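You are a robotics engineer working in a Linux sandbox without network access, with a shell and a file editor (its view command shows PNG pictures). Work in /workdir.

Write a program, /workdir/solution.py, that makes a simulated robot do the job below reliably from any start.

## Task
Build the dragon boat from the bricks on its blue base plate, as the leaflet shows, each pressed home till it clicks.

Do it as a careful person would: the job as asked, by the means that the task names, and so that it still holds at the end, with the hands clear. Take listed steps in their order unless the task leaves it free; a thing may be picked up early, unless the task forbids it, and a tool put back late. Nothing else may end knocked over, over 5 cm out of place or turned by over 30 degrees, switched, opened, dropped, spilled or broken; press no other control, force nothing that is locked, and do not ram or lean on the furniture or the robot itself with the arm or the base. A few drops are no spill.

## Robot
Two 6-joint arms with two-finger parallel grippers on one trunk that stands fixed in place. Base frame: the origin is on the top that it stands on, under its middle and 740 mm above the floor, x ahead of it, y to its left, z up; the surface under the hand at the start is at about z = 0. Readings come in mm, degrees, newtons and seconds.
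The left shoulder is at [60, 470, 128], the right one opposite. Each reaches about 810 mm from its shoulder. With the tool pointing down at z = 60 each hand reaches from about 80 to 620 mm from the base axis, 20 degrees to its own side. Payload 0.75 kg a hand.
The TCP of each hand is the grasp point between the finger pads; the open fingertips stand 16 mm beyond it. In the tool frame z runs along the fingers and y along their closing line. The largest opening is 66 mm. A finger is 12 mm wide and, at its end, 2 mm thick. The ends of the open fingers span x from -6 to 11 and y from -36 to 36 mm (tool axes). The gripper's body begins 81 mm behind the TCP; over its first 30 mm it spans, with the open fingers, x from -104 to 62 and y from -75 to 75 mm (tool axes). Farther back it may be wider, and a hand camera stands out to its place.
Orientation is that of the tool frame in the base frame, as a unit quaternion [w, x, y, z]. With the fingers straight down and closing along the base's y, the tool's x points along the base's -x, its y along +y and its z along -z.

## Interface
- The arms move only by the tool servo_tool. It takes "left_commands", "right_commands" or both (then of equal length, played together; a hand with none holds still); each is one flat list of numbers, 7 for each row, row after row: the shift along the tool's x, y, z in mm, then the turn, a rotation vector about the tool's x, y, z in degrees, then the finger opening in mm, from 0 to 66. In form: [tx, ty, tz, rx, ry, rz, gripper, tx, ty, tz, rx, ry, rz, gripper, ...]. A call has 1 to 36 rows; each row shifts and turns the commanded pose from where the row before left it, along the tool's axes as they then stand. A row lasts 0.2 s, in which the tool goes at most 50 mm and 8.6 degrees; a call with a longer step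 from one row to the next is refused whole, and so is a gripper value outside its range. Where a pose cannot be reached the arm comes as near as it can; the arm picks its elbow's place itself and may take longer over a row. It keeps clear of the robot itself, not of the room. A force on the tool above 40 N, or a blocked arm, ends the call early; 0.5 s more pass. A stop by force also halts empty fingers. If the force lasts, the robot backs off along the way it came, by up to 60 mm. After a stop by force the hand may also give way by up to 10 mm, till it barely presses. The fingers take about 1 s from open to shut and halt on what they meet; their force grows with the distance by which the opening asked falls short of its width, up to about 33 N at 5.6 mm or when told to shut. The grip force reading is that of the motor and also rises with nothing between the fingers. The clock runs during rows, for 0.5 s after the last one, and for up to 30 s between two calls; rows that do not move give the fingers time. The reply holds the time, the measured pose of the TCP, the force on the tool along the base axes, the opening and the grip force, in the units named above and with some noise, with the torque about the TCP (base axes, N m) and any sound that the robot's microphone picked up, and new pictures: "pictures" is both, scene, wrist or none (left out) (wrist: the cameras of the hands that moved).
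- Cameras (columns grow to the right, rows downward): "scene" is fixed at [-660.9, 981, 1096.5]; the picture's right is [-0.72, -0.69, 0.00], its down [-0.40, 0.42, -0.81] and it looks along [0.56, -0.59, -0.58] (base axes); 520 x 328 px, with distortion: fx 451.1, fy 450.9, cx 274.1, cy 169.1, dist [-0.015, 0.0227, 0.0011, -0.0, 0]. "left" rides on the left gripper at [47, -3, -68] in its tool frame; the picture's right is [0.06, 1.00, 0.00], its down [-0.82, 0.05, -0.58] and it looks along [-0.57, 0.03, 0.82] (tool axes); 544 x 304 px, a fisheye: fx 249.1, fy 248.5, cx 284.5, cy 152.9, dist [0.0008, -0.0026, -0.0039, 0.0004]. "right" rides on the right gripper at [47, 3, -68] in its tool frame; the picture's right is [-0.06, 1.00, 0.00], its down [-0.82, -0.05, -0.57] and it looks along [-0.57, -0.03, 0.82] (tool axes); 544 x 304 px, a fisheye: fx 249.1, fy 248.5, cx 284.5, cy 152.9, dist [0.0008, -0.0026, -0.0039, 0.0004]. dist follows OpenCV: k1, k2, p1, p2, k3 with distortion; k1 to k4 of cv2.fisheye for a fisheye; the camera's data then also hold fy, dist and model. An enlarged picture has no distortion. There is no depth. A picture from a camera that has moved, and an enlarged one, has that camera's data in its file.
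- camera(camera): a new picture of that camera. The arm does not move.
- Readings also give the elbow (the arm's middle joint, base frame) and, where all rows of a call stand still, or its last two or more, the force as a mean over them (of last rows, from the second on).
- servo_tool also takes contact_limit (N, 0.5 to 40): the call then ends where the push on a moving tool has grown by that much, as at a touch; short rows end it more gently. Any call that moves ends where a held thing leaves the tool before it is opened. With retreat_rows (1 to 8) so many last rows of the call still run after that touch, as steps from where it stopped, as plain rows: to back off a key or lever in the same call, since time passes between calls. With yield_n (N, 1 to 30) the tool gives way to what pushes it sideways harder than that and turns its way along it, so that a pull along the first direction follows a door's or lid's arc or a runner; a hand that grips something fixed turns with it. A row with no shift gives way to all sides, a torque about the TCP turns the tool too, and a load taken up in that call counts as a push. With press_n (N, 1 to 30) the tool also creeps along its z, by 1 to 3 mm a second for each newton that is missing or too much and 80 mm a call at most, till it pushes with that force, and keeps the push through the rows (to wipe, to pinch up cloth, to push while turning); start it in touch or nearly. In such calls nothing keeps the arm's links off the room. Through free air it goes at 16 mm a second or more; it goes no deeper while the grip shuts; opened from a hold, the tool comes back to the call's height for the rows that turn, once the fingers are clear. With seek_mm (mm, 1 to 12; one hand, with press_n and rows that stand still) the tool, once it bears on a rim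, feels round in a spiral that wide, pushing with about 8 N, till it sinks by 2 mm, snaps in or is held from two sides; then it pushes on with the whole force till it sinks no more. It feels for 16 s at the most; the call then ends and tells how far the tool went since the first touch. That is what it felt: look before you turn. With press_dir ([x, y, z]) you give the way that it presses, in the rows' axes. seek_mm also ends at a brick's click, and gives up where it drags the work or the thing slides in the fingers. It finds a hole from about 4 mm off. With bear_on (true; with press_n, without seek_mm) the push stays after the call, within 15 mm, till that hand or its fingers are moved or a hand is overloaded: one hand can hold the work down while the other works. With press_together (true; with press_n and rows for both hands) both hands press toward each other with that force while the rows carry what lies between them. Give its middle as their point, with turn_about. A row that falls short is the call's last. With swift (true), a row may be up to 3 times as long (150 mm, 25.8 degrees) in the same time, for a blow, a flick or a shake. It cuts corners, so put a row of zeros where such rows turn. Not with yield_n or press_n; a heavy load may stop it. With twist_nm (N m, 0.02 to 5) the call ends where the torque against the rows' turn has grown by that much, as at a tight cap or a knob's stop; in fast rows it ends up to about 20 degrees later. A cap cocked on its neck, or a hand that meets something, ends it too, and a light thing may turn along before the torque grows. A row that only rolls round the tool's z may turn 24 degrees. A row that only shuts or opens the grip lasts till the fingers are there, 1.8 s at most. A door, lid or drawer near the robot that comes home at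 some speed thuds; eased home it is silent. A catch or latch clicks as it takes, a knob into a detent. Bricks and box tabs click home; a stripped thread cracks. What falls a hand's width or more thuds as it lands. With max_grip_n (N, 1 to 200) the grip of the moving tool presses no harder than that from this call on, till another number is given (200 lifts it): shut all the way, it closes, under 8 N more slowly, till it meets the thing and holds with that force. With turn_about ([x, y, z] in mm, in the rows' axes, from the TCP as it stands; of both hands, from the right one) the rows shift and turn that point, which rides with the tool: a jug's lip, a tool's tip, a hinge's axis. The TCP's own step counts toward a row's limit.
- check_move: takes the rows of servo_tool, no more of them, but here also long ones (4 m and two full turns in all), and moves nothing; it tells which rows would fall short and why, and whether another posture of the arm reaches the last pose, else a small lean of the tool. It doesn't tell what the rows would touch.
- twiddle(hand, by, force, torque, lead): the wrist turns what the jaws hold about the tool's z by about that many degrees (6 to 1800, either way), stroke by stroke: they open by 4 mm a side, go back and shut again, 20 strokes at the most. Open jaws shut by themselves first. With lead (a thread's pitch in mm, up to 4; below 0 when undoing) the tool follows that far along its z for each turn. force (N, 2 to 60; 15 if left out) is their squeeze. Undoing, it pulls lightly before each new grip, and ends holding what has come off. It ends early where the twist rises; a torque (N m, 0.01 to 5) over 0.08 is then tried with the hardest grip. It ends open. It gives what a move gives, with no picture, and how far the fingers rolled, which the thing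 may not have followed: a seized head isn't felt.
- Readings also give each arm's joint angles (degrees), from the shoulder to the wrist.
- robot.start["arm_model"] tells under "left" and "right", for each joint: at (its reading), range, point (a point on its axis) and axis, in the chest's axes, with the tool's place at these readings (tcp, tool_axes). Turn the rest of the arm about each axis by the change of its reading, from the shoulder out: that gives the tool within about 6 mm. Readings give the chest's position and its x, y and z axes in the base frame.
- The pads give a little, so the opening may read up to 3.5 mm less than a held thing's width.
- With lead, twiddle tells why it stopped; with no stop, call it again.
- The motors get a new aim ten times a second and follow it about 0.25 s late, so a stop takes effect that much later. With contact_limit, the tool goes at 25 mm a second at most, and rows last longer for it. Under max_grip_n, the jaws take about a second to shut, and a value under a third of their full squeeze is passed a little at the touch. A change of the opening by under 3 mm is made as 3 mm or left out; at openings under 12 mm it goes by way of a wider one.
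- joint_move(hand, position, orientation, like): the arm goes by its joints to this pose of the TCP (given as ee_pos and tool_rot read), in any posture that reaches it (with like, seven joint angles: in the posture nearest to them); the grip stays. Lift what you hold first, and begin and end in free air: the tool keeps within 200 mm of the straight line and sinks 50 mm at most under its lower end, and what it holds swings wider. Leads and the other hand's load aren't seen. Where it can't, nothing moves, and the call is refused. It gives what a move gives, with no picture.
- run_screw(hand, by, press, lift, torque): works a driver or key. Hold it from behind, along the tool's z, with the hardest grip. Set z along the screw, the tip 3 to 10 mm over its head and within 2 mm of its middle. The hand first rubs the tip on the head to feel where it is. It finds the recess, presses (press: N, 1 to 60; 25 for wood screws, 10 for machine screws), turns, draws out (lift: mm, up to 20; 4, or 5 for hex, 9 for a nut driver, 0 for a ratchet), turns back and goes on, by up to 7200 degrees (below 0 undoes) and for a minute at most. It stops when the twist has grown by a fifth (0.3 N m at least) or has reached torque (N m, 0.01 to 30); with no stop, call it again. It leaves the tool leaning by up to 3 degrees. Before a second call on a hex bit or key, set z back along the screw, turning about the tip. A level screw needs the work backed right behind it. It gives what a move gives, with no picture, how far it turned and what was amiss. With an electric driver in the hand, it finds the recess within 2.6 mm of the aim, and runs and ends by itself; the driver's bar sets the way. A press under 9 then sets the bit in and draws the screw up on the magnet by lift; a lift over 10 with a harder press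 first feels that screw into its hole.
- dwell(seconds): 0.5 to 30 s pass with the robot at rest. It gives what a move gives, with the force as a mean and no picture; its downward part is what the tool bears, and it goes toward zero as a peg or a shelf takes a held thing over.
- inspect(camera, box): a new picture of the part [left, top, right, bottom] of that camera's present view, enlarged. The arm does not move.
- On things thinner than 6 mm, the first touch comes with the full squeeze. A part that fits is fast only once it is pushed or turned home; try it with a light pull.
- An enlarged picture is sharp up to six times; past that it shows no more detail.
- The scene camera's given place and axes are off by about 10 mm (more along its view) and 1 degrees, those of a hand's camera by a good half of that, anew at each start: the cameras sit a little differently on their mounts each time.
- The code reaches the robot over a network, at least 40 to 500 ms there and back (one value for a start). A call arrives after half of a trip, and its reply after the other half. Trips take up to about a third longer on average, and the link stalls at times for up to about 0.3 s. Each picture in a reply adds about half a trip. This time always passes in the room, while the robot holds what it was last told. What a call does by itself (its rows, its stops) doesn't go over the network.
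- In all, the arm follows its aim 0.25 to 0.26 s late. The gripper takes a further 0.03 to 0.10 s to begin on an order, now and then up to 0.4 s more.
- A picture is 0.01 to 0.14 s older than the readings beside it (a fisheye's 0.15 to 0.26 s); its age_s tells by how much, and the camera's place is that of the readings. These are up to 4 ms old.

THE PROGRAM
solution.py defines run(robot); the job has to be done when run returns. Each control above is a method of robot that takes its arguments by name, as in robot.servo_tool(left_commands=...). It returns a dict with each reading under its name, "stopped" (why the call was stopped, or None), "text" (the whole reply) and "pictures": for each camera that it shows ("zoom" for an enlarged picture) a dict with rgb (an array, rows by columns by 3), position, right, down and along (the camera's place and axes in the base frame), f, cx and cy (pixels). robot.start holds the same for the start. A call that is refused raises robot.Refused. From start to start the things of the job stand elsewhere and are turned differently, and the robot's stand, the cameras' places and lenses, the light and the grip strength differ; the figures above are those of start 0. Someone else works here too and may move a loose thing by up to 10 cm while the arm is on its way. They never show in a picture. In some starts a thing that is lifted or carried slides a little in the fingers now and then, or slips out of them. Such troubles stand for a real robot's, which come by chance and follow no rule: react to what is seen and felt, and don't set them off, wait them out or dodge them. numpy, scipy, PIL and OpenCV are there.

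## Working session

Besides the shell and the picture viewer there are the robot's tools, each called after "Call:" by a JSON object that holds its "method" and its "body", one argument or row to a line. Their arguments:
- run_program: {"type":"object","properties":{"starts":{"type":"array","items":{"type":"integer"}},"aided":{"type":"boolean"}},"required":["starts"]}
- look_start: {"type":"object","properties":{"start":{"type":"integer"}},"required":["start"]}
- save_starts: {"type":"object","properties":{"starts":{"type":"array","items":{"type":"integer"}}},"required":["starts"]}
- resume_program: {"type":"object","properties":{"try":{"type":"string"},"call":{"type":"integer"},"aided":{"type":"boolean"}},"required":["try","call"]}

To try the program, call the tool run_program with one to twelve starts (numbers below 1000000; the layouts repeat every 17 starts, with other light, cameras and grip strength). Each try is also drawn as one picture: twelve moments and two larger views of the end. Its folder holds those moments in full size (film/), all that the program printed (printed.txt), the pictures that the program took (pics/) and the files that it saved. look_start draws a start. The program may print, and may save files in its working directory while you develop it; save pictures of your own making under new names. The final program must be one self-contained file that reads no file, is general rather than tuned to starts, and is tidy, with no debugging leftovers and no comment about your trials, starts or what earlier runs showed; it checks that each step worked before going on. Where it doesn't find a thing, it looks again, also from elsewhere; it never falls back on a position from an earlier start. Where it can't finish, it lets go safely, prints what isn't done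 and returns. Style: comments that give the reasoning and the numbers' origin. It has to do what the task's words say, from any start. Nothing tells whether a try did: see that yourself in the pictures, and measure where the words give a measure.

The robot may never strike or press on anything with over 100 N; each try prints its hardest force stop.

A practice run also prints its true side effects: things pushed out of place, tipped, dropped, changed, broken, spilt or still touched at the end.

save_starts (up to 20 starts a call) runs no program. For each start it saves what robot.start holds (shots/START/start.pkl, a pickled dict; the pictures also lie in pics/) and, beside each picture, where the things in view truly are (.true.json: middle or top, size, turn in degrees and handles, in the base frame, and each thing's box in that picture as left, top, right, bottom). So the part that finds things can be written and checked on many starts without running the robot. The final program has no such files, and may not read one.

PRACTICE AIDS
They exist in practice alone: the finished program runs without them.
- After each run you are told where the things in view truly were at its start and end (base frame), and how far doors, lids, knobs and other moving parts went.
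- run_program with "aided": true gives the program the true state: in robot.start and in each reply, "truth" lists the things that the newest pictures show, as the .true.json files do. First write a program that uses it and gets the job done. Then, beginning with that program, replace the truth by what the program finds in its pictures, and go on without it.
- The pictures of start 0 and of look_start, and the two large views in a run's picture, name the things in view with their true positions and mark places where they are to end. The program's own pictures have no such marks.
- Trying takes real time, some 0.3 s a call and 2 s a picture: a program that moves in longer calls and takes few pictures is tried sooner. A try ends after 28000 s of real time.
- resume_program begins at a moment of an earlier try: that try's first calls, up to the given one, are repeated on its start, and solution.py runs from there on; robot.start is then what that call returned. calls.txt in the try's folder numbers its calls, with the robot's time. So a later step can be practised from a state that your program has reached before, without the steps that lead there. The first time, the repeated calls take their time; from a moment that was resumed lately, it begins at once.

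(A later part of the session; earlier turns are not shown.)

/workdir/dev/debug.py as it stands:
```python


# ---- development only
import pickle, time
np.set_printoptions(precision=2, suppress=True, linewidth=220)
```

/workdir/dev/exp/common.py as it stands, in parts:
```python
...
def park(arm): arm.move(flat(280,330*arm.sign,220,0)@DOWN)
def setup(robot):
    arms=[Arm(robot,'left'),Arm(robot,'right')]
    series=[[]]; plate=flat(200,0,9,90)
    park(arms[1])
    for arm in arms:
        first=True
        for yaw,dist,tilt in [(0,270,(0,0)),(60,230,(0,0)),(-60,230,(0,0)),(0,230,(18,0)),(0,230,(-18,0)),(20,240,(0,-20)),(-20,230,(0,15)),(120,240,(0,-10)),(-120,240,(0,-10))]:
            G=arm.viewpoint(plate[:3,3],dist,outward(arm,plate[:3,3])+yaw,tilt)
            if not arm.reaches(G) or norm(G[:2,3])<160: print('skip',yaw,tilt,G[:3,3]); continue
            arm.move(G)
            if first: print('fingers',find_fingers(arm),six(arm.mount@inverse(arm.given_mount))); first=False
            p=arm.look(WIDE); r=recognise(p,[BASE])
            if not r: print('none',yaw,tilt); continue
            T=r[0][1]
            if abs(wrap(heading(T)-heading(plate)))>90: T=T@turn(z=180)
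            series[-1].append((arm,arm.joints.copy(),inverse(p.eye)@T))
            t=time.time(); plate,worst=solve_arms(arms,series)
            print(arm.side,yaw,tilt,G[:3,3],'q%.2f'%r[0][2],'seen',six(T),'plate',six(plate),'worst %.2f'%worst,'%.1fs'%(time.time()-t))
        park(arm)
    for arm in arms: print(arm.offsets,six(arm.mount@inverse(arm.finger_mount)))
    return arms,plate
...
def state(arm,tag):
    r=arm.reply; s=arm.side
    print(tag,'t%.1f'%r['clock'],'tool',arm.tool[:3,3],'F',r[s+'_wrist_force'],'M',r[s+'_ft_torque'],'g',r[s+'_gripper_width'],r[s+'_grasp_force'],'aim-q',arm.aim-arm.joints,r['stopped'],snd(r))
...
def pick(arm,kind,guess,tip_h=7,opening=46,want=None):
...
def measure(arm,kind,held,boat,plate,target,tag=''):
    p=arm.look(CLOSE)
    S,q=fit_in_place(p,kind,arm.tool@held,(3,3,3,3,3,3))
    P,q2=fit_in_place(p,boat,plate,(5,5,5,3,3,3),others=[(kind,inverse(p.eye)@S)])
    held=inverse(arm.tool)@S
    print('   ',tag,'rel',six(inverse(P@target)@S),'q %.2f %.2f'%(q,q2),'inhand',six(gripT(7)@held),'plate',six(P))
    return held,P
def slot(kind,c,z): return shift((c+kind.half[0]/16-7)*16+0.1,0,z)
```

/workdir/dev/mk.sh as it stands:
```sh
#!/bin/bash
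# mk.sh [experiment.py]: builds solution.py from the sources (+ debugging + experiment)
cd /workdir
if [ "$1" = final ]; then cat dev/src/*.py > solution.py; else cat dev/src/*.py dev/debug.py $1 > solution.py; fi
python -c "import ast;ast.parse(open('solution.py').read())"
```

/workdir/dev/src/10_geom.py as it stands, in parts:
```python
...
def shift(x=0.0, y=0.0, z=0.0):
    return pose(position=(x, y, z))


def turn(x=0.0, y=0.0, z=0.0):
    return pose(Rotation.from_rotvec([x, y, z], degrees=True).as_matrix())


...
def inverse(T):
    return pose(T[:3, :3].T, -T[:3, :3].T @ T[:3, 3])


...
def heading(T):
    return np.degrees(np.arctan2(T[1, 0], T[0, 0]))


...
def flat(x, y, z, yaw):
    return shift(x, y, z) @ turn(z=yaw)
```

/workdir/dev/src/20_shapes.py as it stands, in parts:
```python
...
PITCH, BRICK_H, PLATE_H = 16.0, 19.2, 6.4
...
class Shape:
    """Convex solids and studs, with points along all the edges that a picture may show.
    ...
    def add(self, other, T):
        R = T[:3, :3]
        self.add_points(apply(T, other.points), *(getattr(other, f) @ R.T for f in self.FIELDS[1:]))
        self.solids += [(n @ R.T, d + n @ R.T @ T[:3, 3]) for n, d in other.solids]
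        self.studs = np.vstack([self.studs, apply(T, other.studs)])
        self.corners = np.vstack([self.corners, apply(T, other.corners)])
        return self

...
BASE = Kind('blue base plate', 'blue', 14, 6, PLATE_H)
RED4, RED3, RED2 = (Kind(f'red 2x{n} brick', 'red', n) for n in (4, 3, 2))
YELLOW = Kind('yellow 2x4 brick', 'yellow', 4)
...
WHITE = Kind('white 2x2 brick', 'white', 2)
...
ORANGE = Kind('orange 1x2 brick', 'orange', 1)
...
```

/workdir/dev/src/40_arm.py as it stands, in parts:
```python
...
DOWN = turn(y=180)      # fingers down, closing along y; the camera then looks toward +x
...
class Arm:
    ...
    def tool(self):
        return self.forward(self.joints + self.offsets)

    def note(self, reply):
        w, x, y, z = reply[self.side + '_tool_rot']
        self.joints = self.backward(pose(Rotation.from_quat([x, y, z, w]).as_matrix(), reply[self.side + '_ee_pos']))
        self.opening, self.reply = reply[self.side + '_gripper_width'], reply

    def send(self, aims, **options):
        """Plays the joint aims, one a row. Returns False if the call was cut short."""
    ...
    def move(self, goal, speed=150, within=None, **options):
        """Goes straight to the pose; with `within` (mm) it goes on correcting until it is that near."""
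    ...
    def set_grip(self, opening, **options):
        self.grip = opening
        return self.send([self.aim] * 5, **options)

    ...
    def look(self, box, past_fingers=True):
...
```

Call:
{"method": "run_program", "body": {
  "starts": [0]
}}

```text
start 0: the program ran to its end; ended at 217 s after 107 calls; force stops 0; side effects: none; picture: runs/013_start0/film.png
truly, at the start (base frame, mm): blue base plate middle [221.0, -2.0, 14.0], turned 90.0 degrees; red two-by-four brick middle [314.0, 196.0, 21.0], turned 88.0 degrees; red two-by-two brick middle [409.0, -178.0, 21.0], turned 28.0 degrees; red two-by-four brick middle [229.0, 164.0, 21.0], turned 67.0 degrees; yellow two-by-four brick middle [315.0, -221.0, 21.0], turned 87.0 degrees; yellow two-by-four brick middle [379.0, 150.0, 21.0], turned -154.0 degrees; yellow two-by-four brick middle [398.0, -239.0, 21.0], turned 162.0 degrees; brown two-by-six building plate middle [298.0, -334.0, 14.0], turned 147.0 degrees; brown two-by-six building plate middle [374.0, -89.0, 14.0], turned 90.0 degrees; white two-by-two brick middle [270.0, 267.0, 21.0], turned -86.0 degrees; white two-by-two brick middle [403.0, 212.0, 21.0], turned 68.0 degrees; green two-by-two brick middle [354.0, 48.0, 21.0], turned 168.0 degrees; green two-by-two brick middle [427.0, 264.0, 21.0], turned 2.0 degrees; beige round brick middle [425.0, -13.0, 21.0], turned -70.0 degrees; beige round brick middle [449.0, -91.0, 21.0], turned 129.0 degrees; green two-by-two sloped brick middle [297.0, 360.0, 21.0], turned 138.0 degrees
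truly, at the end (base frame, mm): blue base plate middle [222.0, -3.0, 14.0], turned 90.0 degrees; red two-by-four brick middle [314.0, 196.0, 21.0], turned 89.0 degrees; red two-by-two brick middle [409.0, -178.0, 21.0], turned 28.0 degrees; red two-by-four brick middle [223.0, 38.0, 31.0], turned 90.0 degrees; yellow two-by-four brick middle [315.0, -222.0, 21.0], turned 87.0 degrees; yellow two-by-four brick middle [379.0, 150.0, 21.0], turned -154.0 degrees; yellow two-by-four brick middle [398.0, -239.0, 21.0], turned 162.0 degrees; brown two-by-six building plate middle [298.0, -334.0, 14.0], turned 147.0 degrees; brown two-by-six building plate middle [374.0, -89.0, 14.0], turned 90.0 degrees; white two-by-two brick middle [270.0, 267.0, 21.0], turned -86.0 degrees; white two-by-two brick middle [403.0, 212.0, 21.0], turned 68.0 degrees; green two-by-two brick middle [354.0, 48.0, 21.0], turned 168.0 degrees; green two-by-two brick middle [427.0, 264.0, 21.0], turned 2.0 degrees; beige round brick middle [425.0, -13.0, 21.0], turned -70.0 degrees; beige round brick middle [449.0, -91.0, 21.0], turned 129.0 degrees; green two-by-two sloped brick middle [297.0, 360.0, 21.0], turned 138.0 degrees
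0.5] M [0.51, 0.43, -0.03] g 30.4 32.7 aim-q [-0.02  2.    1.01 -0.01 -1.24  0.06] None []
     rel [ 4.92  2.88  4.02  0.44 -0.36 -0.08] q 0.89 0.96 inhand [ 0.19  0.22  1.29 -0.12  0.95 -0.1 ] plate [228.63  -3.24   9.6    0.21   0.02 -89.8 ]
push8 t200.4 tool [230.74  35.83  41.8 ] F [-2.1, 5.8, 25.1] M [0.49, 0.51, -0.03] g 30.4 32.6 aim-q [-0.06  2.22  1.09  0.13 -1.23 -0.06] None []
     rel [ 5.73  3.13  4.    0.38 -0.42 -0.08] q 0.90 0.98 inhand [ 0.16  0.18  1.31 -0.27  1.15 -0.11] plate [228.36  -3.02   9.69   0.19   0.02 -89.81]
push9 t202.3 tool [230.86  35.44  41.69] F [-3.3, 8.0, 26.3] M [0.48, 0.59, -0.03] g 30.4 33.0 aim-q [-0.04  2.44  1.23  0.08 -1.49 -0.03] None []
     rel [ 6.12  3.26  4.    0.34 -0.39 -0.09] q 0.91 0.97 inhand [ 0.13  0.17  1.32 -0.35  1.31 -0.13] plate [228.74  -3.29   9.51   0.21   0.01 -89.8 ]
push10 t204.1 tool [231.3   34.85  41.92] F [-3.1, 6.5, 29.5] M [0.59, 0.6, -0.03] g 30.4 32.9 aim-q [-0.09  2.67  1.42  0.16 -1.74 -0.3 ] None []
     rel [ 6.83  3.49  4.    0.27 -0.41 -0.08] q 0.90 0.98 inhand [ 0.09  0.13  1.36 -0.52  1.52 -0.13] plate [228.51  -3.3    9.77   0.18   0.02 -89.8 ]
push11 t205.9 tool [231.56  34.18  41.72] F [-2.0, 6.4, 32.2] M [0.63, 0.73, -0.07] g 30.4 33.2 aim-q [-0.07  2.98  1.37  0.12 -1.65 -0.27] None []
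     rel [ 7.45  3.75  4.01  0.2  -0.29 -0.09] q 0.90 0.97 inhand [-0.03  0.12  1.43 -0.62  1.87 -0.14] plate [228.88  -3.33   9.73   0.22  -0.01 -89.8 ]
push12 t207.8 tool [231.7   33.68  41.74] F [-3.1, 8.2, 33.7] M [0.67, 0.73, -0.04] g 30.4 32.8 aim-q [-0.08  3.22  1.49  0.2  -1.86 -0.34] None []
     rel [ 7.81  3.88  4.02  0.16 -0.24 -0.09] q 0.90 0.97 inhand [-0.08  0.09  1.46 -0.72  2.07 -0.15] plate [228.71  -3.32   9.66   0.21   0.01 -89.8 ]
push13 t209.7 tool [232.06  33.    41.76] F [-3.2, 7.4, 38.0] M [0.81, 0.84, -0.02] g 30.4 32.5 aim-q [-0.09  3.49  1.57  0.22 -1.94 -0.38] None []
     rel [ 8.67  4.22  4.02  0.3  -0.28 -0.06] q 0.90 0.97 inhand [-0.12  0.12  1.48 -0.71  2.32 -0.12] plate [228.92  -3.56   9.84   0.2    0.02 -89.79]
ease t211.8 tool [232.23  32.95  41.9 ] F [0.3, -0.2, -0.6] M [-0.09, 0.02, -0.01] g 30.4 32.6 aim-q [ 0.06 -0.01 -0.06 -0.09  0.1   0.12] None []
open t213.8 tool [233.54  33.19  42.07] F [1.2, -3.4, -1.1] M [0.05, 0.05, -0.05] g 40.6 0.1 aim-q [-0.03  0.   -0.04 -0.25  0.14 -0.07] None []
     rel [7.73 6.76 4.79 2.77 0.56 0.49] q 0.31 0.96 inhand [ -1.73   0.47 -26.29   1.62   3.02   0.8 ] plate [228.23  -3.27   9.55   0.39   0.1  -89.84]
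```

```bash
cd /workdir; tail -n +20 runs/013_start0/printed.txt | cut -c1-260
```

```text
right -120 (0, -10) [223.12   5.07 175.92] q0.97 seen [228.07  -3.1    9.25  -0.06   0.06  90.04] plate [228.06  -3.03   9.28  -0.02  -0.26  90.  ] worst 0.77 0.3s
[ 1.73 -0.23 -0.58 -4.28 -0.05  0.56] [-0.31  0.08  0.17 -0.09  0.28  0.02]
[-0.19  0.24 -0.48 -0.3  -0.3   0.57] [-0.81 -0.06  0.09 -0.19 -0.45  0.03]
seen [ 234.64  162.22    9.48   -0.29    0.27 -112.42]
down t139.8 tool [233.21 159.44  31.79] F [0.2, -1.8, -0.8] M [0.08, 0.06, 0.05] g 46.1 0.1 aim-q [-0.1  -0.05 -0.02  0.19 -0.01 -0.08] None []
miss [ 0.39 -0.27  0.7   0.22 -0.04 -0.09]
before [  3.71   0.39  22.7    0.05 179.74  -0.13] 0.9371786367836834
shut t142.2 tool [233.04 159.33  31.91] F [1.7, -1.7, 0.1] M [0.08, 0.05, 0.01] g 30.4 33.2 aim-q [-0.12  0.04 -0.11  0.31  0.12 -0.17] None []
lift t144.6 tool [232.41 158.94  71.58] F [0.6, -3.3, 0.0] M [0.07, 0.03, 0.08] g 30.4 33.0 aim-q [ 0.08 -0.03  0.    0.06  0.01  0.07] None []
held [ 0.53  0.3   1.1   0.38 -0.46  0.06] 0.9414831752853381
hover t166.3 tool [227.01  42.41  52.47] F [-0.7, 2.3, 0.1] M [-0.08, -0.02, 0.02] g 30.4 33.2 aim-q [ 0.04  0.01 -0.03 -0.02 -0.08  0.09] None []
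     rel [-1.39 -0.49 14.74  0.11  0.66 -0.14] q 0.91 0.97 inhand [ 0.37  0.31  1.26  0.35 -0.24  0.08] plate [228.19  -3.18   9.71   0.19  -0.03 -89.81]
hover t174.1 tool [227.59  41.15  44.75] F [1.5, -3.9, -0.3] M [0.06, 0.0, 0.04] g 30.4 32.9 aim-q [-0.02 -0.   -0.01  0.1   0.06 -0.05] None []
     rel [ 0.35  0.05  7.02 -0.09  0.08 -0.06] q 0.91 0.95 inhand [ 0.35  0.27  1.26  0.24 -0.18  0.05] plate [228.71  -3.08   9.41   0.26  -0.07 -89.83]
hover t181.7 tool [228.36  41.63  44.76] F [0.9, -1.7, -0.2] M [0.05, 0.06, -0.03] g 30.4 32.9 aim-q [ 0.01  0.02 -0.02 -0.04  0.03 -0.04] None []
     rel [-0.49  0.85  7.15  0.26  0.13 -0.19] q 0.91 0.97 inhand [ 0.36  0.3   1.27  0.3  -0.19  0.05] plate [228.38  -3.     9.51   0.21  -0.01 -89.82]
in t183.9 tool [228.63  41.1   41.89] F [-0.5, 0.7, 0.6] M [0.04, 0.09, 0.0] g 30.4 33.0 aim-q [-0.05 -0.01  0.14 -0.03 -0.1   0.01] None []
     rel [ 0.17  1.05  4.14  0.22  0.04 -0.01] q 0.91 0.97 inhand [ 0.39  0.28  1.25  0.27 -0.3   0.05] plate [228.44  -3.4    9.83   0.2   -0.04 -89.82]
push0 t185.7 tool [229.2   40.23  41.79] F [0.4, -2.1, 1.5] M [0.11, 0.09, -0.07] g 30.4 33.2 aim-q [-0.06  0.24  0.23 -0.06 -0.08  0.01] None []
     rel [ 1.33  1.72  4.09  0.43 -0.26 -0.04] q 0.91 0.96 inhand [ 0.39  0.29  1.25  0.29 -0.3   0.05] plate [228.47  -3.12   9.44   0.17  -0.02 -89.79]
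push1 t187.5 tool [229.2   40.23  41.79] F [1.1, -1.8, 5.0] M [0.25, 0.21, -0.02] g 30.4 32.7 aim-q [-0.06  0.45  0.4  -0.05 -0.46 -0.02] None []
     rel [ 1.33  1.72  4.09  0.44 -0.23 -0.04] q 0.91 0.96 inhand [ 0.38  0.3   1.25  0.29 -0.25  0.05] plate [228.49  -3.03   9.45   0.17  -0.03 -89.79]
push2 t189.4 tool [229.21  40.14  41.79] F [0.8, -1.2, 9.3] M [0.47, 0.28, 0.01] g 30.4 32.8 aim-q [-0.03  0.71  0.48 -0.1  -0.71  0.08] None []
     rel [ 1.41  1.75  4.09  0.49 -0.23 -0.05] q 0.91 0.96 inhand [ 0.37  0.29  1.25  0.3  -0.2   0.05] plate [228.51  -3.1    9.49   0.17  -0.02 -89.79]
push3 t191.2 tool [229.65  39.28  41.58] F [-0.4, -0.4, 12.8] M [0.47, 0.34, -0.02] g 30.4 33.0 aim-q [-0.    0.87  0.7  -0.19 -0.87  0.05] None []
     rel [ 2.19  2.04  4.1   0.49 -0.22 -0.09] q 0.91 0.97 inhand [ 0.31  0.28  1.28  0.22  0.06 -0.01] plate [228.39  -2.93   9.79   0.22  -0.04 -89.81]
push4 t193.1 tool [229.93  38.89  41.61] F [-1.0, 1.2, 15.5] M [0.43, 0.25, 0.01] g 30.4 33.0 aim-q [-0.04  1.26  0.57 -0.12 -0.72 -0.02] None []
     rel [ 2.67  2.21  4.11  0.5  -0.24 -0.11] q 0.91 0.97 inhand [ 0.26  0.25  1.3   0.1   0.35 -0.04] plate [228.48  -3.08   9.74   0.21  -0.01 -89.8 ]
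push5 t194.9 tool [229.95  38.49  42.03] F [-0.9, 2.6, 16.1] M [0.5, 0.33, 0.0] g 30.4 32.9 aim-q [-0.05  1.54  0.71 -0.04 -0.99  0.08] None []
     rel [ 3.15  2.35  4.12  0.48 -0.25 -0.1 ] q 0.90 0.96 inhand [ 0.21  0.25  1.33  0.08  0.53 -0.07] plate [228.42  -3.23   9.51   0.21  -0.02 -89.8 ]
push6 t196.7 tool [229.99  37.79  41.95] F [-0.9, 3.1, 18.7] M [0.51, 0.37, 0.01] g 30.4 33.1 aim-q [-0.04  1.74  0.89  0.03 -1.22  0.03] None []
     rel [ 3.8   2.49  4.04  0.45 -0.33 -0.07] q 0.90 0.97 inhand [ 0.24  0.22  1.27 -0.04  0.64 -0.07] plate [228.39  -3.1    9.48   0.19   0.04 -89.81]
push7 t198.5 tool [230.36  36.73  42.16] F [-1.4, 3.4, 20.5] M [0.51, 0.43, -0.03] g 30.4 32.7 aim-q [-0.02  2.    1.01 -0.01 -1.24  0.06] None []
     rel [ 4.92  2.88  4.02  0.44 -0.36 -0.08] q 0.89 0.96 inhand [ 0.19  0.22  1.29 -0.12  0.95 -0.1 ] plate [228.63  -3.24   9.6    0.21   0.02 -89.8 ]
push8 t200.4 tool [230.74  35.83  41.8 ] F [-2.1, 5.8, 25.1] M [0.49, 0.51, -0.03] g 30.4 32.6 aim-q [-0.06  2.22  1.09  0.13 -1.23 -0.06] None []
     rel [ 5.73  3.13  4.    0.38 -0.42 -0.08] q 0.90 0.98 inhand [ 0.16  0.18  1.31 -0.27  1.15 -0.11] plate [228.36  -3.02   9.69   0.19   0.02 -89.81]
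push9 t202.3 tool [230.86  35.44  41.69] F [-3.3, 8.0, 26.3] M [0.48, 0.59, -0.03] g 30.4 33.0 aim-q [-0.04  2.44  1.23  0.08 -1.49 -0.03] None []
     rel [ 6.12  3.26  4.    0.34 -0.39 -0.09] q 0.91 0.97 inhand [ 0.13  0.17  1.32 -0.35  1.31 -0.13] plate [228.74  -3.29   9.51   0.21   0.01 -89.8 ]
push10 t204.1 tool [231.3   34.85  41.92] F [-3.1, 6.5, 29.5] M [0.59, 0.6, -0.03] g 30.4 32.9 aim-q [-0.09  2.67  1.42  0.16 -1.74 -0.3 ] None []
     rel [ 6.83  3.49  4.    0.27 -0.41 -0.08] q 0.90 0.98 inhand [ 0.09  0.13  1.36 -0.52  1.52 -0.13] plate [228.51  -3.3    9.77   0.18   0.02 -89.8 ]
push11 t205.9 tool [231.56  34.18  41.72] F [-2.0, 6.4, 32.2] M [0.63, 0.73, -0.07] g 30.4 33.2 aim-q [-0.07  2.98  1.37  0.12 -1.65 -0.27] None []
     rel [ 7.45  3.75  4.01  0.2  -0.29 -0.09] q 0.90 0.97 inhand [-0.03  0.12  1.43 -0.62  1.87 -0.14] plate [228.88  -3.33   9.73   0.22  -0.01 -89.8 ]
push12 t207.8 tool [231.7   33.68  41.74] F [-3.1, 8.2, 33.7] M [0.67, 0.73, -0.04] g 30.4 32.8 aim-q [-0.08  3.22  1.49  0.2  -1.86 -0.34] None []
     rel [ 7.81  3.88  4.02  0.16 -0.24 -0.09] q 0.90 0.97 inhand [-0.08  0.09  1.46 -0.72  2.07 -0.15] plate [228.71  -3.32   9.66   0.21   0.01 -89.8 ]
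push13 t209.7 tool [232.06  33.    41.76] F [-3.2, 7.4, 38.0] M [0.81, 0.84, -0.02] g 30.4 32.5 aim-q [-0.09  3.49  1.57  0.22 -1.94 -0.38] None []
     rel [ 8.67  4.22  4.02  0.3  -0.28 -0.06] q 0.90 0.97 inhand [-0.12  0.12  1.48 -0.71  2.32 -0.12] plate [228.92  -3.56   9.84   0.2    0.02 -89.79]
ease t211.8 tool [232.23  32.95  41.9 ] F [0.3, -0.2, -0.6] M [-0.09, 0.02, -0.01] g 30.4 32.6 aim-q [ 0.06 -0.01 -0.06 -0.09  0.1   0.12] None []
open t213.8 tool [233.54  33.19  42.07] F [1.2, -3.4, -1.1] M [0.05, 0.05, -0.05] g 40.6 0.1 aim-q [-0.03  0.   -0.04 -0.25  0.14 -0.07] None []
     rel [7.73 6.76 4.79 2.77 0.56 0.49] q 0.31 0.96 inhand [ -1.73   0.47 -26.29   1.62   3.02   0.8 ] plate [228.23  -3.27   9.55   0.39   0.1  -89.84]
```

```bash
cd /workdir
cat > dev/exp/press2.py <<'E'
def run(robot):
    arms,plate=setup(robot); arm=arms[0]
    if np.sin(np.radians(heading(plate)))>0: plate=plate@turn(z=180)
    boat=Shape().add(BASE,np.eye(4))
    for kind,guess,c,z,off,seek,pn in [(RED4,(235,163,9,67),2,0,(0,0),3,25),(RED4,(320,195,9,88),6,0,(1,1),3,25),(YELLOW,(384,148,9,-154),1,1,(-2,1),4,30),(WHITE,(275,266,9,4),5,1,(0,-1),2,25),(WHITE,(409,211,9,157),7,1,(0,0),0,25),(ORANGE,(341,256,9,123),1,2,(0,0),3,25)]:
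        print('=====',kind.name,off,seek,pn)
        held=pick(arm,kind,flat(*guess)); target=slot(kind,c,PLATE_H+z*BRICK_H)
        arm.move(shift(z=60)@arm.tool)
        arm.move(plate@target@shift(z=50)@inverse(held))
        for h in (15,6.5):
            arm.move(plate@target@shift(*off,h)@inverse(held),within=0.6)
            held,plate=measure(arm,kind,held,boat,plate,target)
        o=dict(seek_mm=seek) if seek else {}
        arm.send([arm.aim]*10,press_n=pn,**o); state(arm,'seek'); held,plate=measure(arm,kind,held,boat,plate,target)
        arm.note(robot.dwell(seconds=1)); state(arm,'dwell')
        arm.aim=arm.joints.copy()
        arm.set_grip(40); state(arm,'open')
        S=arm.tool@held; arm.move(shift(z=30)@arm.tool,speed=60); measure(arm,kind,inverse(arm.tool)@S,boat,plate,target)
        boat.add(kind,target); arm.move(shift(z=40)@arm.tool)
E
sed -i "s/            print(arm.side,yaw,tilt,G/            0 and print(arm.side,yaw,tilt,G/" dev/exp/common.py
dev/mk.sh "dev/exp/common.py dev/exp/press2.py"
```

```text
(no output)
```

Call:
{"method": "run_program", "body": {
  "starts": [0]
}}

```text
start 0: the program ran to its end; ended at 555 s after 251 calls; force stops 0; side effects: none; picture: runs/014_start0/film.png
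truly, at the start (base frame, mm): blue base plate middle [221.0, -2.0, 14.0], turned 90.0 degrees; red two-by-four brick middle [314.0, 196.0, 21.0], turned 88.0 degrees; red two-by-two brick middle [409.0, -178.0, 21.0], turned 28.0 degrees; red two-by-four brick middle [229.0, 164.0, 21.0], turned 67.0 degrees; yellow two-by-four brick middle [315.0, -221.0, 21.0], turned 87.0 degrees; yellow two-by-four brick middle [379.0, 150.0, 21.0], turned -154.0 degrees; yellow two-by-four brick middle [398.0, -239.0, 21.0], turned 162.0 degrees; brown two-by-six building plate middle [298.0, -334.0, 14.0], turned 147.0 degrees; brown two-by-six building plate middle [374.0, -89.0, 14.0], turned 90.0 degrees; white two-by-two brick middle [270.0, 267.0, 21.0], turned -86.0 degrees; white two-by-two brick middle [403.0, 212.0, 21.0], turned 68.0 degrees; green two-by-two brick middle [354.0, 48.0, 21.0], turned 168.0 degrees; green two-by-two brick middle [427.0, 264.0, 21.0], turned 2.0 degrees; beige round brick middle [425.0, -13.0, 21.0], turned -70.0 degrees; beige round brick middle [449.0, -91.0, 21.0], turned 129.0 degrees; green two-by-two sloped brick middle [297.0, 360.0, 21.0], turned 138.0 degrees
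truly, at the end (base frame, mm): blue base plate middle [263.0, 43.0, 14.0], turned 82.0 degrees; red two-by-four brick middle [260.0, 27.0, 27.0], turned 82.0 degrees; red two-by-two brick middle [409.0, -178.0, 21.0], turned 28.0 degrees; red two-by-four brick middle [269.0, 91.0, 27.0], turned 82.0 degrees; yellow two-by-four brick middle [315.0, -221.0, 21.0], turned 87.0 degrees; yellow two-by-four brick middle [271.0, 106.0, 46.0], turned 82.0 degrees; yellow two-by-four brick middle [398.0, -239.0, 21.0], turned 162.0 degrees; brown two-by-six building plate middle [298.0, -334.0, 14.0], turned 147.0 degrees; brown two-by-six building plate middle [374.0, -89.0, 14.0], turned 90.0 degrees; white two-by-two brick middle [268.0, 59.0, 50.0], turned -99.0 degrees; white two-by-two brick middle [259.0, 20.0, 50.0], turned -9.0 degrees; green two-by-two brick middle [354.0, 48.0, 21.0], turned 168.0 degrees; green two-by-two brick middle [427.0, 264.0, 21.0], turned 2.0 degrees; beige round brick middle [425.0, -13.0, 21.0], turned -70.0 degrees; beige round brick middle [449.0, -91.0, 21.0], turned 129.0 degrees; green two-by-two sloped brick middle [297.0, 360.0, 21.0], turned 138.0 degrees
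 tool [226.32 -15.86  61.23] F [-2.6, 1.0, 26.8] M [0.43, 0.26, 0.09] g 30.4 32.2 aim-q [ 0.05 -0.02 -0.25 -0.05  0.1   0.12] None []
open t487.5 tool [230.31  -8.99  37.03] F [-1.0, -0.3, 5.0] M [0.08, 0.03, 0.1] g 40.6 0.1 aim-q [-0.64 -2.35 -0.65 -0.12  0.4  -0.11] None []
     rel [ -9.52   6.21 -19.97   2.85   1.87  -2.57] q 0.20 0.18 inhand [11.75 -0.78 -1.84  3.77  0.4  -4.62] plate [225.53   0.45   8.88  -0.67   0.74 -90.54]
===== orange 1x2 brick (0, 0) 3 25
seen [341.82 255.57  10.    -0.05  -0.11 -56.39]
down t510.5 tool [344.22 252.21  32.38] F [2.1, -1.0, -0.2] M [0.06, 0.03, -0.03] g 46.1 0.1 aim-q [-0.07 -0.13  0.12  0.08 -0.08 -0.01] None []
miss [-0.63  0.13  0.61  0.17  0.13 -0.13]
before [  3.72   0.26  22.32   0.14 179.73  -0.1 ] 0.9576246915734513
shut t512.9 tool [344.05 252.11  32.61] F [3.0, -3.8, -0.5] M [0.08, 0.02, 0.05] g 30.4 32.9 aim-q [-0.09 -0.02  0.01  0.19  0.06 -0.09] None []
lift t515.3 tool [342.9  252.47  72.26] F [-0.9, -0.3, -0.2] M [0.12, 0.05, 0.07] g 30.4 32.9 aim-q [ 0.07  0.03 -0.07 -0.04 -0.04  0.02] None []
held [-0.46  0.21  0.41  0.14 -0.41 -0.04] 0.879839404294741
     rel [ 0.21  0.44 16.7  -0.44  1.13  0.33] q 0.90 0.11 inhand [-0.63  0.31  0.63  0.14 -0.2  -0.  ] plate [226.54  -0.43   9.31  -0.94  -0.72 -90.41]
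     rel [ 0.33 -0.33  5.81  0.33  0.47 -0.06] q 0.91 0.12 inhand [-0.63  0.32  0.6   0.12 -0.16 -0.01] plate [226.36   0.11  10.52  -1.29  -0.67 -90.52]
seek t545.7 tool [225.    83.71  41.86] F [-1.6, 2.2, -0.7] M [-0.07, -0.04, -0.02] g 30.4 33.3 aim-q [0. 0. 0. 0. 0. 0.] stopped in row 10 (left hand): it sank and bears again, or is held from two sides; the commanded pose is now the measured one ['the left tool went since the first touch: [-3.7, 1.5, -12.3]', 'stopped in row 10 (left hand): it sank and bears again, or is held from two sides; the commanded pose is now the measured one']
     rel [  1.42  -0.33 -34.54   2.57  -1.7   -0.95] q 0.89 0.16 inhand [-0.65  0.27  0.68  0.11 -0.33 -0.03] plate [227.97   0.48  10.05   0.34  -1.32 -89.8 ]
dwell t547.9 tool [225.    83.62  41.96] F [-1.1, 2.1, -1.0] M [-0.03, -0.08, -0.01] g 30.4 33.4 aim-q [ 0.   -0.01  0.03  0.   -0.03  0.  ] None []
open t549.8 tool [224.76  82.83  41.98] F [0.3, -2.4, 1.4] M [0.13, 0.04, -0.02] g 40.3 0.2 aim-q [ 0.07  0.04 -0.07 -0.    0.29 -0.08] None []
     rel [  1.39  -1.12 -32.93   1.87  -1.33  -0.53] q 0.32 0.13 inhand [ -1.31  -0.49 -26.83  -0.05   0.05   0.58] plate [228.11   0.1    9.62   0.54  -1.67 -89.79]
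```

```bash
cd /workdir; grep -v -E '^(down|miss|before|shut|lift|seen|skip)' runs/014_start0/printed.txt | cut -c1-420 | head -48
```

```text
fingers 0.906442565668648 [-4.9   5.37  2.88 -0.16 -0.03  0.17]
fingers 0.8799693464922242 [-2.37 -3.13 -5.04  0.16 -0.13 -0.21]
[ 1.71 -0.22 -0.62 -4.27 -0.06  0.64] [-0.26  0.11  0.32 -0.09  0.27  0.02]
[-0.22  0.23 -0.48 -0.31 -0.24  0.67] [-0.8   0.03  0.27 -0.2  -0.45  0.03]
===== red 2x4 brick (0, 0) 3 25
held [ 0.54  0.32  0.25  0.24 -0.62  0.15] 0.9521526324057006
     rel [-0.8   0.01 15.11 -0.09  0.57 -0.27] q 0.91 0.97 inhand [ 0.38  0.3   0.43  0.14 -0.4   0.16] plate [228.17  -3.41   9.56   0.19  -0.07 -89.92]
     rel [-0.34  0.55  6.75  0.07  0.24 -0.15] q 0.92 0.96 inhand [ 0.38  0.26  0.42  0.04 -0.38  0.13] plate [228.14  -3.47   9.47   0.2   -0.08 -89.91]
seek t174.6 tool [227.16  41.79  38.19] F [2.0, -4.3, 4.3] M [0.45, 0.37, -0.01] g 30.4 33.1 aim-q [0. 0. 0. 0. 0. 0.] stopped in row 10 (left hand): it sank and bears again, or is held from two sides; the commanded pose is now the measured one ['the left tool went since the first touch: [-1.8, 2.9, -4.3]', 'heard: click', 'stopped in row 10 (left hand): it sank and bears again, or is held from two sides; the command
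     rel [ 0.27  0.03 -0.14  0.43 -0.27  0.03] q 0.91 0.97 inhand [ 0.16  0.25  0.53 -0.1   0.75  0.01] plate [227.98  -2.62   9.57   0.2   -0.04 -89.82]
dwell t176.8 tool [227.16  41.79  38.19] F [2.5, -4.4, 4.5] M [0.31, 0.38, -0.01] g 30.4 33.3 aim-q [0. 0. 0. 0. 0. 0.] None []
open t178.8 tool [227.59  41.51  38.18] F [0.7, -2.8, -0.3] M [-0.01, 0.04, -0.01] g 40.3 0.0 aim-q [-0.01 -0.01  0.01 -0.06  0.11 -0.15] None []
     rel [ 0.11 -0.02 -0.06  0.23  0.    0.01] q 0.93 0.95 inhand [ -0.16  -0.39 -26.41  -0.39   1.07   0.13] plate [227.78  -2.51   9.36   0.26  -0.04 -89.83]
===== red 2x4 brick (1, 1) 3 25
held [ 0.64  0.37  1.05  0.36 -0.72  0.02] 0.8741277210392562
     rel [ 1.22  1.43 15.04 -0.19  0.55 -0.25] q 0.93 0.97 inhand [ 0.41  0.31  1.26  0.19 -0.45 -0.07] plate [227.95  -1.42   9.38   0.22  -0.13 -89.96]
     rel [ 1.67  1.05  6.14  0.07  0.17 -0.08] q 0.93 0.97 inhand [ 0.47  0.31  1.2   0.19 -0.49 -0.06] plate [227.82  -0.19   9.48   0.23  -0.14 -89.93]
seek t245.9 tool [228.54 -23.07  37.33] F [0.9, -2.7, -0.3] M [0.08, 0.16, 0.02] g 30.4 33.0 aim-q [0. 0. 0. 0. 0. 0.] stopped in row 10 (left hand): it sank and bears again, or is held from two sides; the commanded pose is now the measured one ['the left tool went since the first touch: [-0.9, 1.2, -4.3]', 'heard: click', 'stopped in row 10 (left hand): it sank and bears again, or is held from two sides; the command
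     rel [ 2.9   0.58 -1.06 -0.5   0.83 -0.46] q 0.92 0.33 inhand [ 0.37  0.23  1.18 -0.16  0.47 -0.17] plate [228.21  -1.45   9.89  -0.57  -1.49 -89.49]
dwell t248.2 tool [228.54 -23.07  37.33] F [-0.7, -1.8, 0.7] M [0.0, 0.15, 0.04] g 30.4 33.1 aim-q [0. 0. 0. 0. 0. 0.] None []
open t250.2 tool [229.02 -22.92  37.46] F [0.8, -0.6, 0.3] M [0.01, 0.03, -0.03] g 40.3 0.1 aim-q [ 0.04 -0.    0.03 -0.27 -0.04  0.13] None []
     rel [ 0.12 -0.01  0.   -0.29 -0.32 -0.04] q 0.94 0.93 inhand [  0.7   -0.98 -26.5   -0.59   0.57  -0.1 ] plate [228.85  -3.33   9.51   0.39  -0.04 -89.95]
===== yellow 2x4 brick (-2, 1) 4 30
held [ 0.31  0.23  0.57 -0.12 -1.05  0.13] 0.9307541517620126
     rel [-5.31  0.84 13.81  0.55 -1.25  0.19] q 0.87 0.72 inhand [ 0.22  0.22  0.58 -0.18 -0.91  0.1 ] plate [228.34  -3.93   9.81   0.14  -0.08 -89.9 ]
     rel [-2.54  1.28  7.15  0.2   0.35 -0.31] q 0.89 0.94 inhand [ 0.18  0.23  0.62 -0.16 -0.86  0.09] plate [228.56  -4.01   9.63   0.12  -0.06 -89.94]
seek t321.2 tool [226.86  56.2   57.07] F [-0.5, 3.5, -1.4] M [-0.33, -0.14, 0.01] g 30.4 32.9 aim-q [0. 0. 0. 0. 0. 0.] stopped in row 10 (left hand): it sank and bears again, or is held from two sides; the commanded pose is now the measured one ['the left tool went since the first touch: [-3.3, 0.2, -4.6]', 'heard: click', 'stopped in row 10 (left hand): it sank and bears again, or is held from two sides; the comma
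     rel [ 0.29 -0.07 -0.13  0.16 -0.25  0.03] q 0.86 0.95 inhand [-0.14  0.15  0.95 -0.68  0.42 -0.02] plate [228.    -3.62   9.67   0.13  -0.04 -89.64]
dwell t323.4 tool [226.72  56.4   57.35] F [-1.3, 3.6, -0.3] M [-0.17, -0.08, 0.04] g 30.4 33.0 aim-q [ 0.03 -0.03  0.11 -0.06 -0.23  0.04] None []
open t325.4 tool [227.04  56.12  57.25] F [0.8, -1.6, 0.6] M [0.08, 0.1, 0.0] g 40.3 0.1 aim-q [-0.   -0.01 -0.   -0.06  0.12  0.03] None []
     rel [ 0.19 -0.1  -0.1  -0.04 -0.12  0.05] q 0.93 0.91 inhand [ -0.07  -0.38 -27.1   -0.83   0.37   0.13] plate [227.71  -3.1    9.48   0.21  -0.04 -89.64]
===== white 2x2 brick (0, -1) 2 25
held [ 0.38  0.35 -0.1   0.32 -0.55 -0.12] 0.7636869867494877
     rel [ 0.85 -0.15 16.16  0.14 -0.09 -0.2 ] q 0.83 0.92 inhand [ 0.41  0.31 -0.04  0.27 -0.78 -0.12] plate [227.49  -2.21   9.63   0.25  -0.03 -89.65]
     rel [ 2.44 -0.35  6.49  0.3  -2.14 -0.45] q 0.74 0.93 inhand [ 1.55  0.41 -0.44  0.45 -3.15 -0.37] plate [227.69  -0.64   9.62   0.25  -0.03 -89.5 ]
seek t403.5 tool [227.06   7.18  62.37] F [0.9, -7.1, 10.3] M [0.17, 0.27, 0.17] g 30.4 33.6 aim-q [-0.12  0.43 -1.25  0.35  2.61 -0.91] None ['the left tool went since the first touch: [-0.5, -0.4, 0.2]']
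     rel [ 4.98  0.04  4.01  0.3  -1.25 -1.13] q 0.86 0.91 inhand [ 0.27  0.29  0.04  0.14 -0.41 -0.15] plate [227.7   -0.39   9.61   0.25  -0.11 -89.67]
dwell t405.7 tool [226.97   7.19  62.36] F [1.5, -7.1, 10.0] M [0.22, 0.29, 0.14] g 30.4 33.2 aim-q [-0.09  0.51 -1.39  0.3   2.78 -1.18] None []
open t407.7 tool [228.66  11.76  56.11] F [0.3, -1.0, 2.9] M [0.07, 0.09, 0.05] g 40.3 0.0 aim-q [-0.23 -0.47 -0.45 -0.35 -0.24 -0.25] None []
     rel [ 0.53  0.63 -1.16 -1.48 -0.66 -3.28] q 0.36 0.86 inhand [  8.59  -2.81 -13.96  -1.09  -3.04  -2.63] plate [227.69  -0.44   9.47   0.29  -0.07 -89.47]
===== white 2x2 brick (0, 0) 0 25
held [ 0.27  0.27  0.51  0.05 -0.76  0.08] 0.8148372599969299
     rel [ 0.2   1.02 20.69  0.91  4.98 -0.68] q 0.82 0.74 inhand [-0.38  0.25  0.82  0.13  4.67 -0.28] plate [227.84   0.4    9.51   0.14   0.03 -89.53]
     rel [-3.   -0.63  5.32  0.29  0.31  0.42] q 0.88 0.20 inhand [-0.06  0.28  0.81  0.22  3.24 -0.31] plate [226.8   -0.47   7.8   -0.77  -0.27 -90.12]
seek t483.3 tool [226.19 -15.59  61.35] F [-2.7, -0.4, 26.3] M [0.58, 0.28, 0.09] g 30.4 33.0 aim-q [ 0.01 -0.09 -0.09  0.07 -0.19  0.03] None []
     rel [-2.64 -0.21  4.3   0.87  0.09  0.5 ] q 0.86 0.20 inhand [-0.19  0.3   0.9   0.34  3.54 -0.25] plate [226.31   0.02   9.22  -0.79   0.32 -90.14]
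dwell t485.5 tool [226.32 -15.86  61.23] F [-2.6, 1.0, 26.8] M [0.43, 0.26, 0.09] g 30.4 32.2 aim-q [ 0.05 -0.02 -0.25 -0.05  0.1   0.12] None []
open t487.5 tool [230.31  -8.99  37.03] F [-1.0, -0.3, 5.0] M [0.08, 0.03, 0.1] g 40.6 0.1 aim-q [-0.64 -2.35 -0.65 -0.12  0.4  -0.11] None []
```

```bash
cd /workdir
ls runs/014_start0/pics | grep zoom.png | tail -22 | head -16 | sed 's#^#runs/014_start0/pics/#' | xargs python dev/mont.py 4 400; ls runs/014_start0/pics | grep zoom.png | tail -22 | head -16 | paste -s
```

```text
167_zoom.png	171_zoom.png	180_zoom.png	183_zoom.png	197_zoom.png	202_zoom.png	205_zoom.png	209_zoom.png	213_zoom.png	223_zoom.png	226_zoom.png	239_zoom.png	250_zoom.png	252_zoom.png	256_zoom.png	261_zoom.png
```

View /workdir/tmp/a.png

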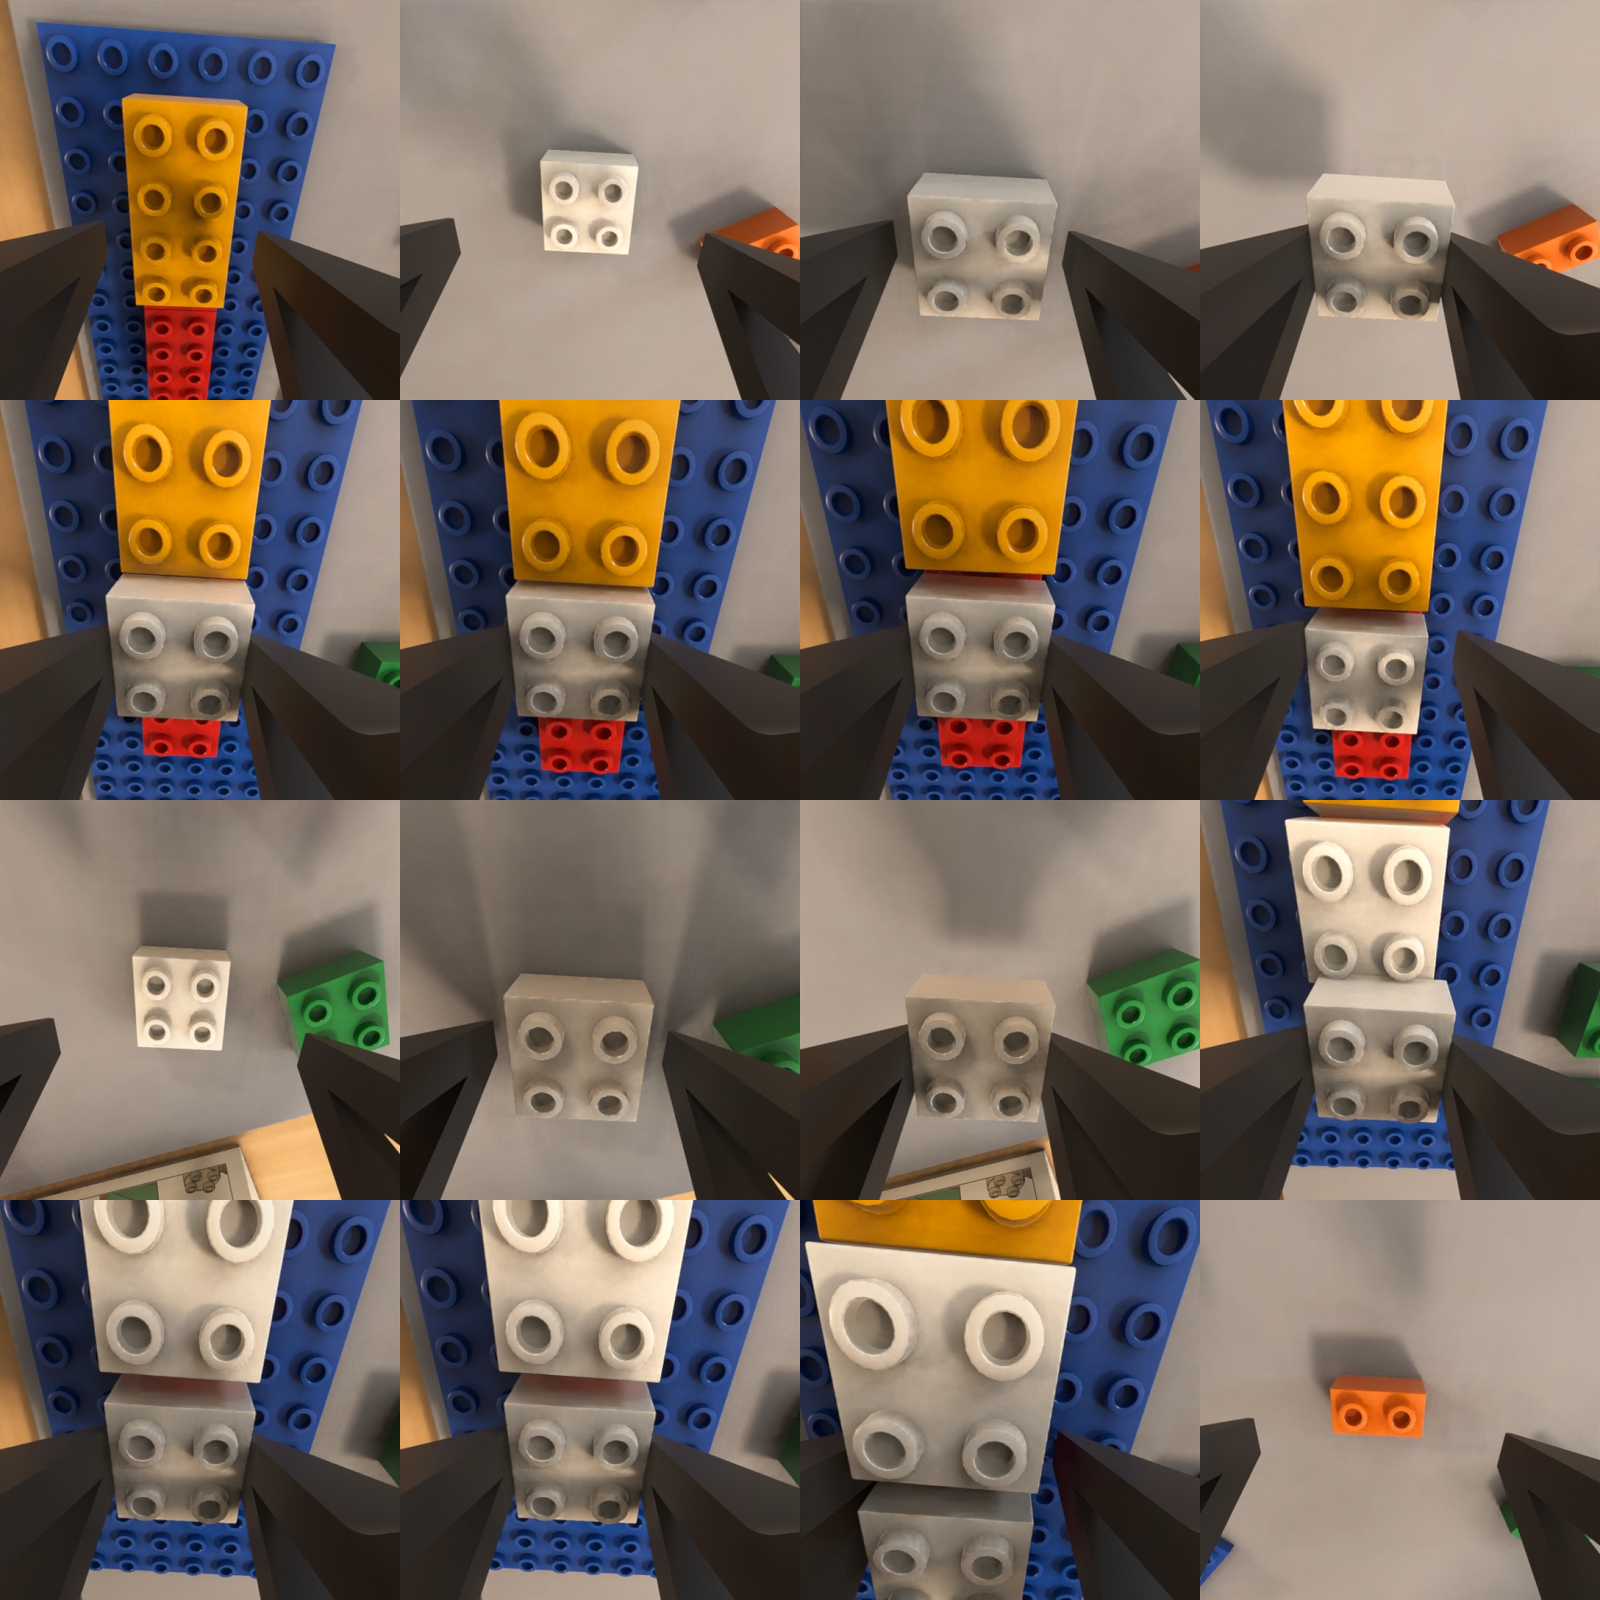

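```bash
cd /workdir
cat > dev/exp/geo.py <<'E'
def run(robot):
    arms,plate=setup(robot); L,R=arms; log=[]
    L.move(flat(250,200,200,-90)@DOWN@turn(y=-50))
    for yaw,g in ((0,66),(90,66),(90,40),(180,40)):
        R.grip=g; R.move(flat(250,-60,140,yaw)@DOWN)
        p=L.look([185,20,385,220]); log.append((p.rgb,p.f,p.centre,p.eye,R.tool))
    park(R)
    for G in (flat(380,330,170,-60)@DOWN@turn(y=-30),flat(300,200,170,-20)@DOWN@turn(y=-30),flat(440,380,120,-80)@DOWN@turn(y=-35)):
        L.move(G); p=L.look([150,0,420,250]); log.append((p.rgb,p.f,p.centre,p.eye,np.eye(4)))
    pickle.dump(log,open('log.pkl','wb'))
E
dev/mk.sh "dev/exp/common.py dev/exp/geo.py"
```

```text
(no output)
```

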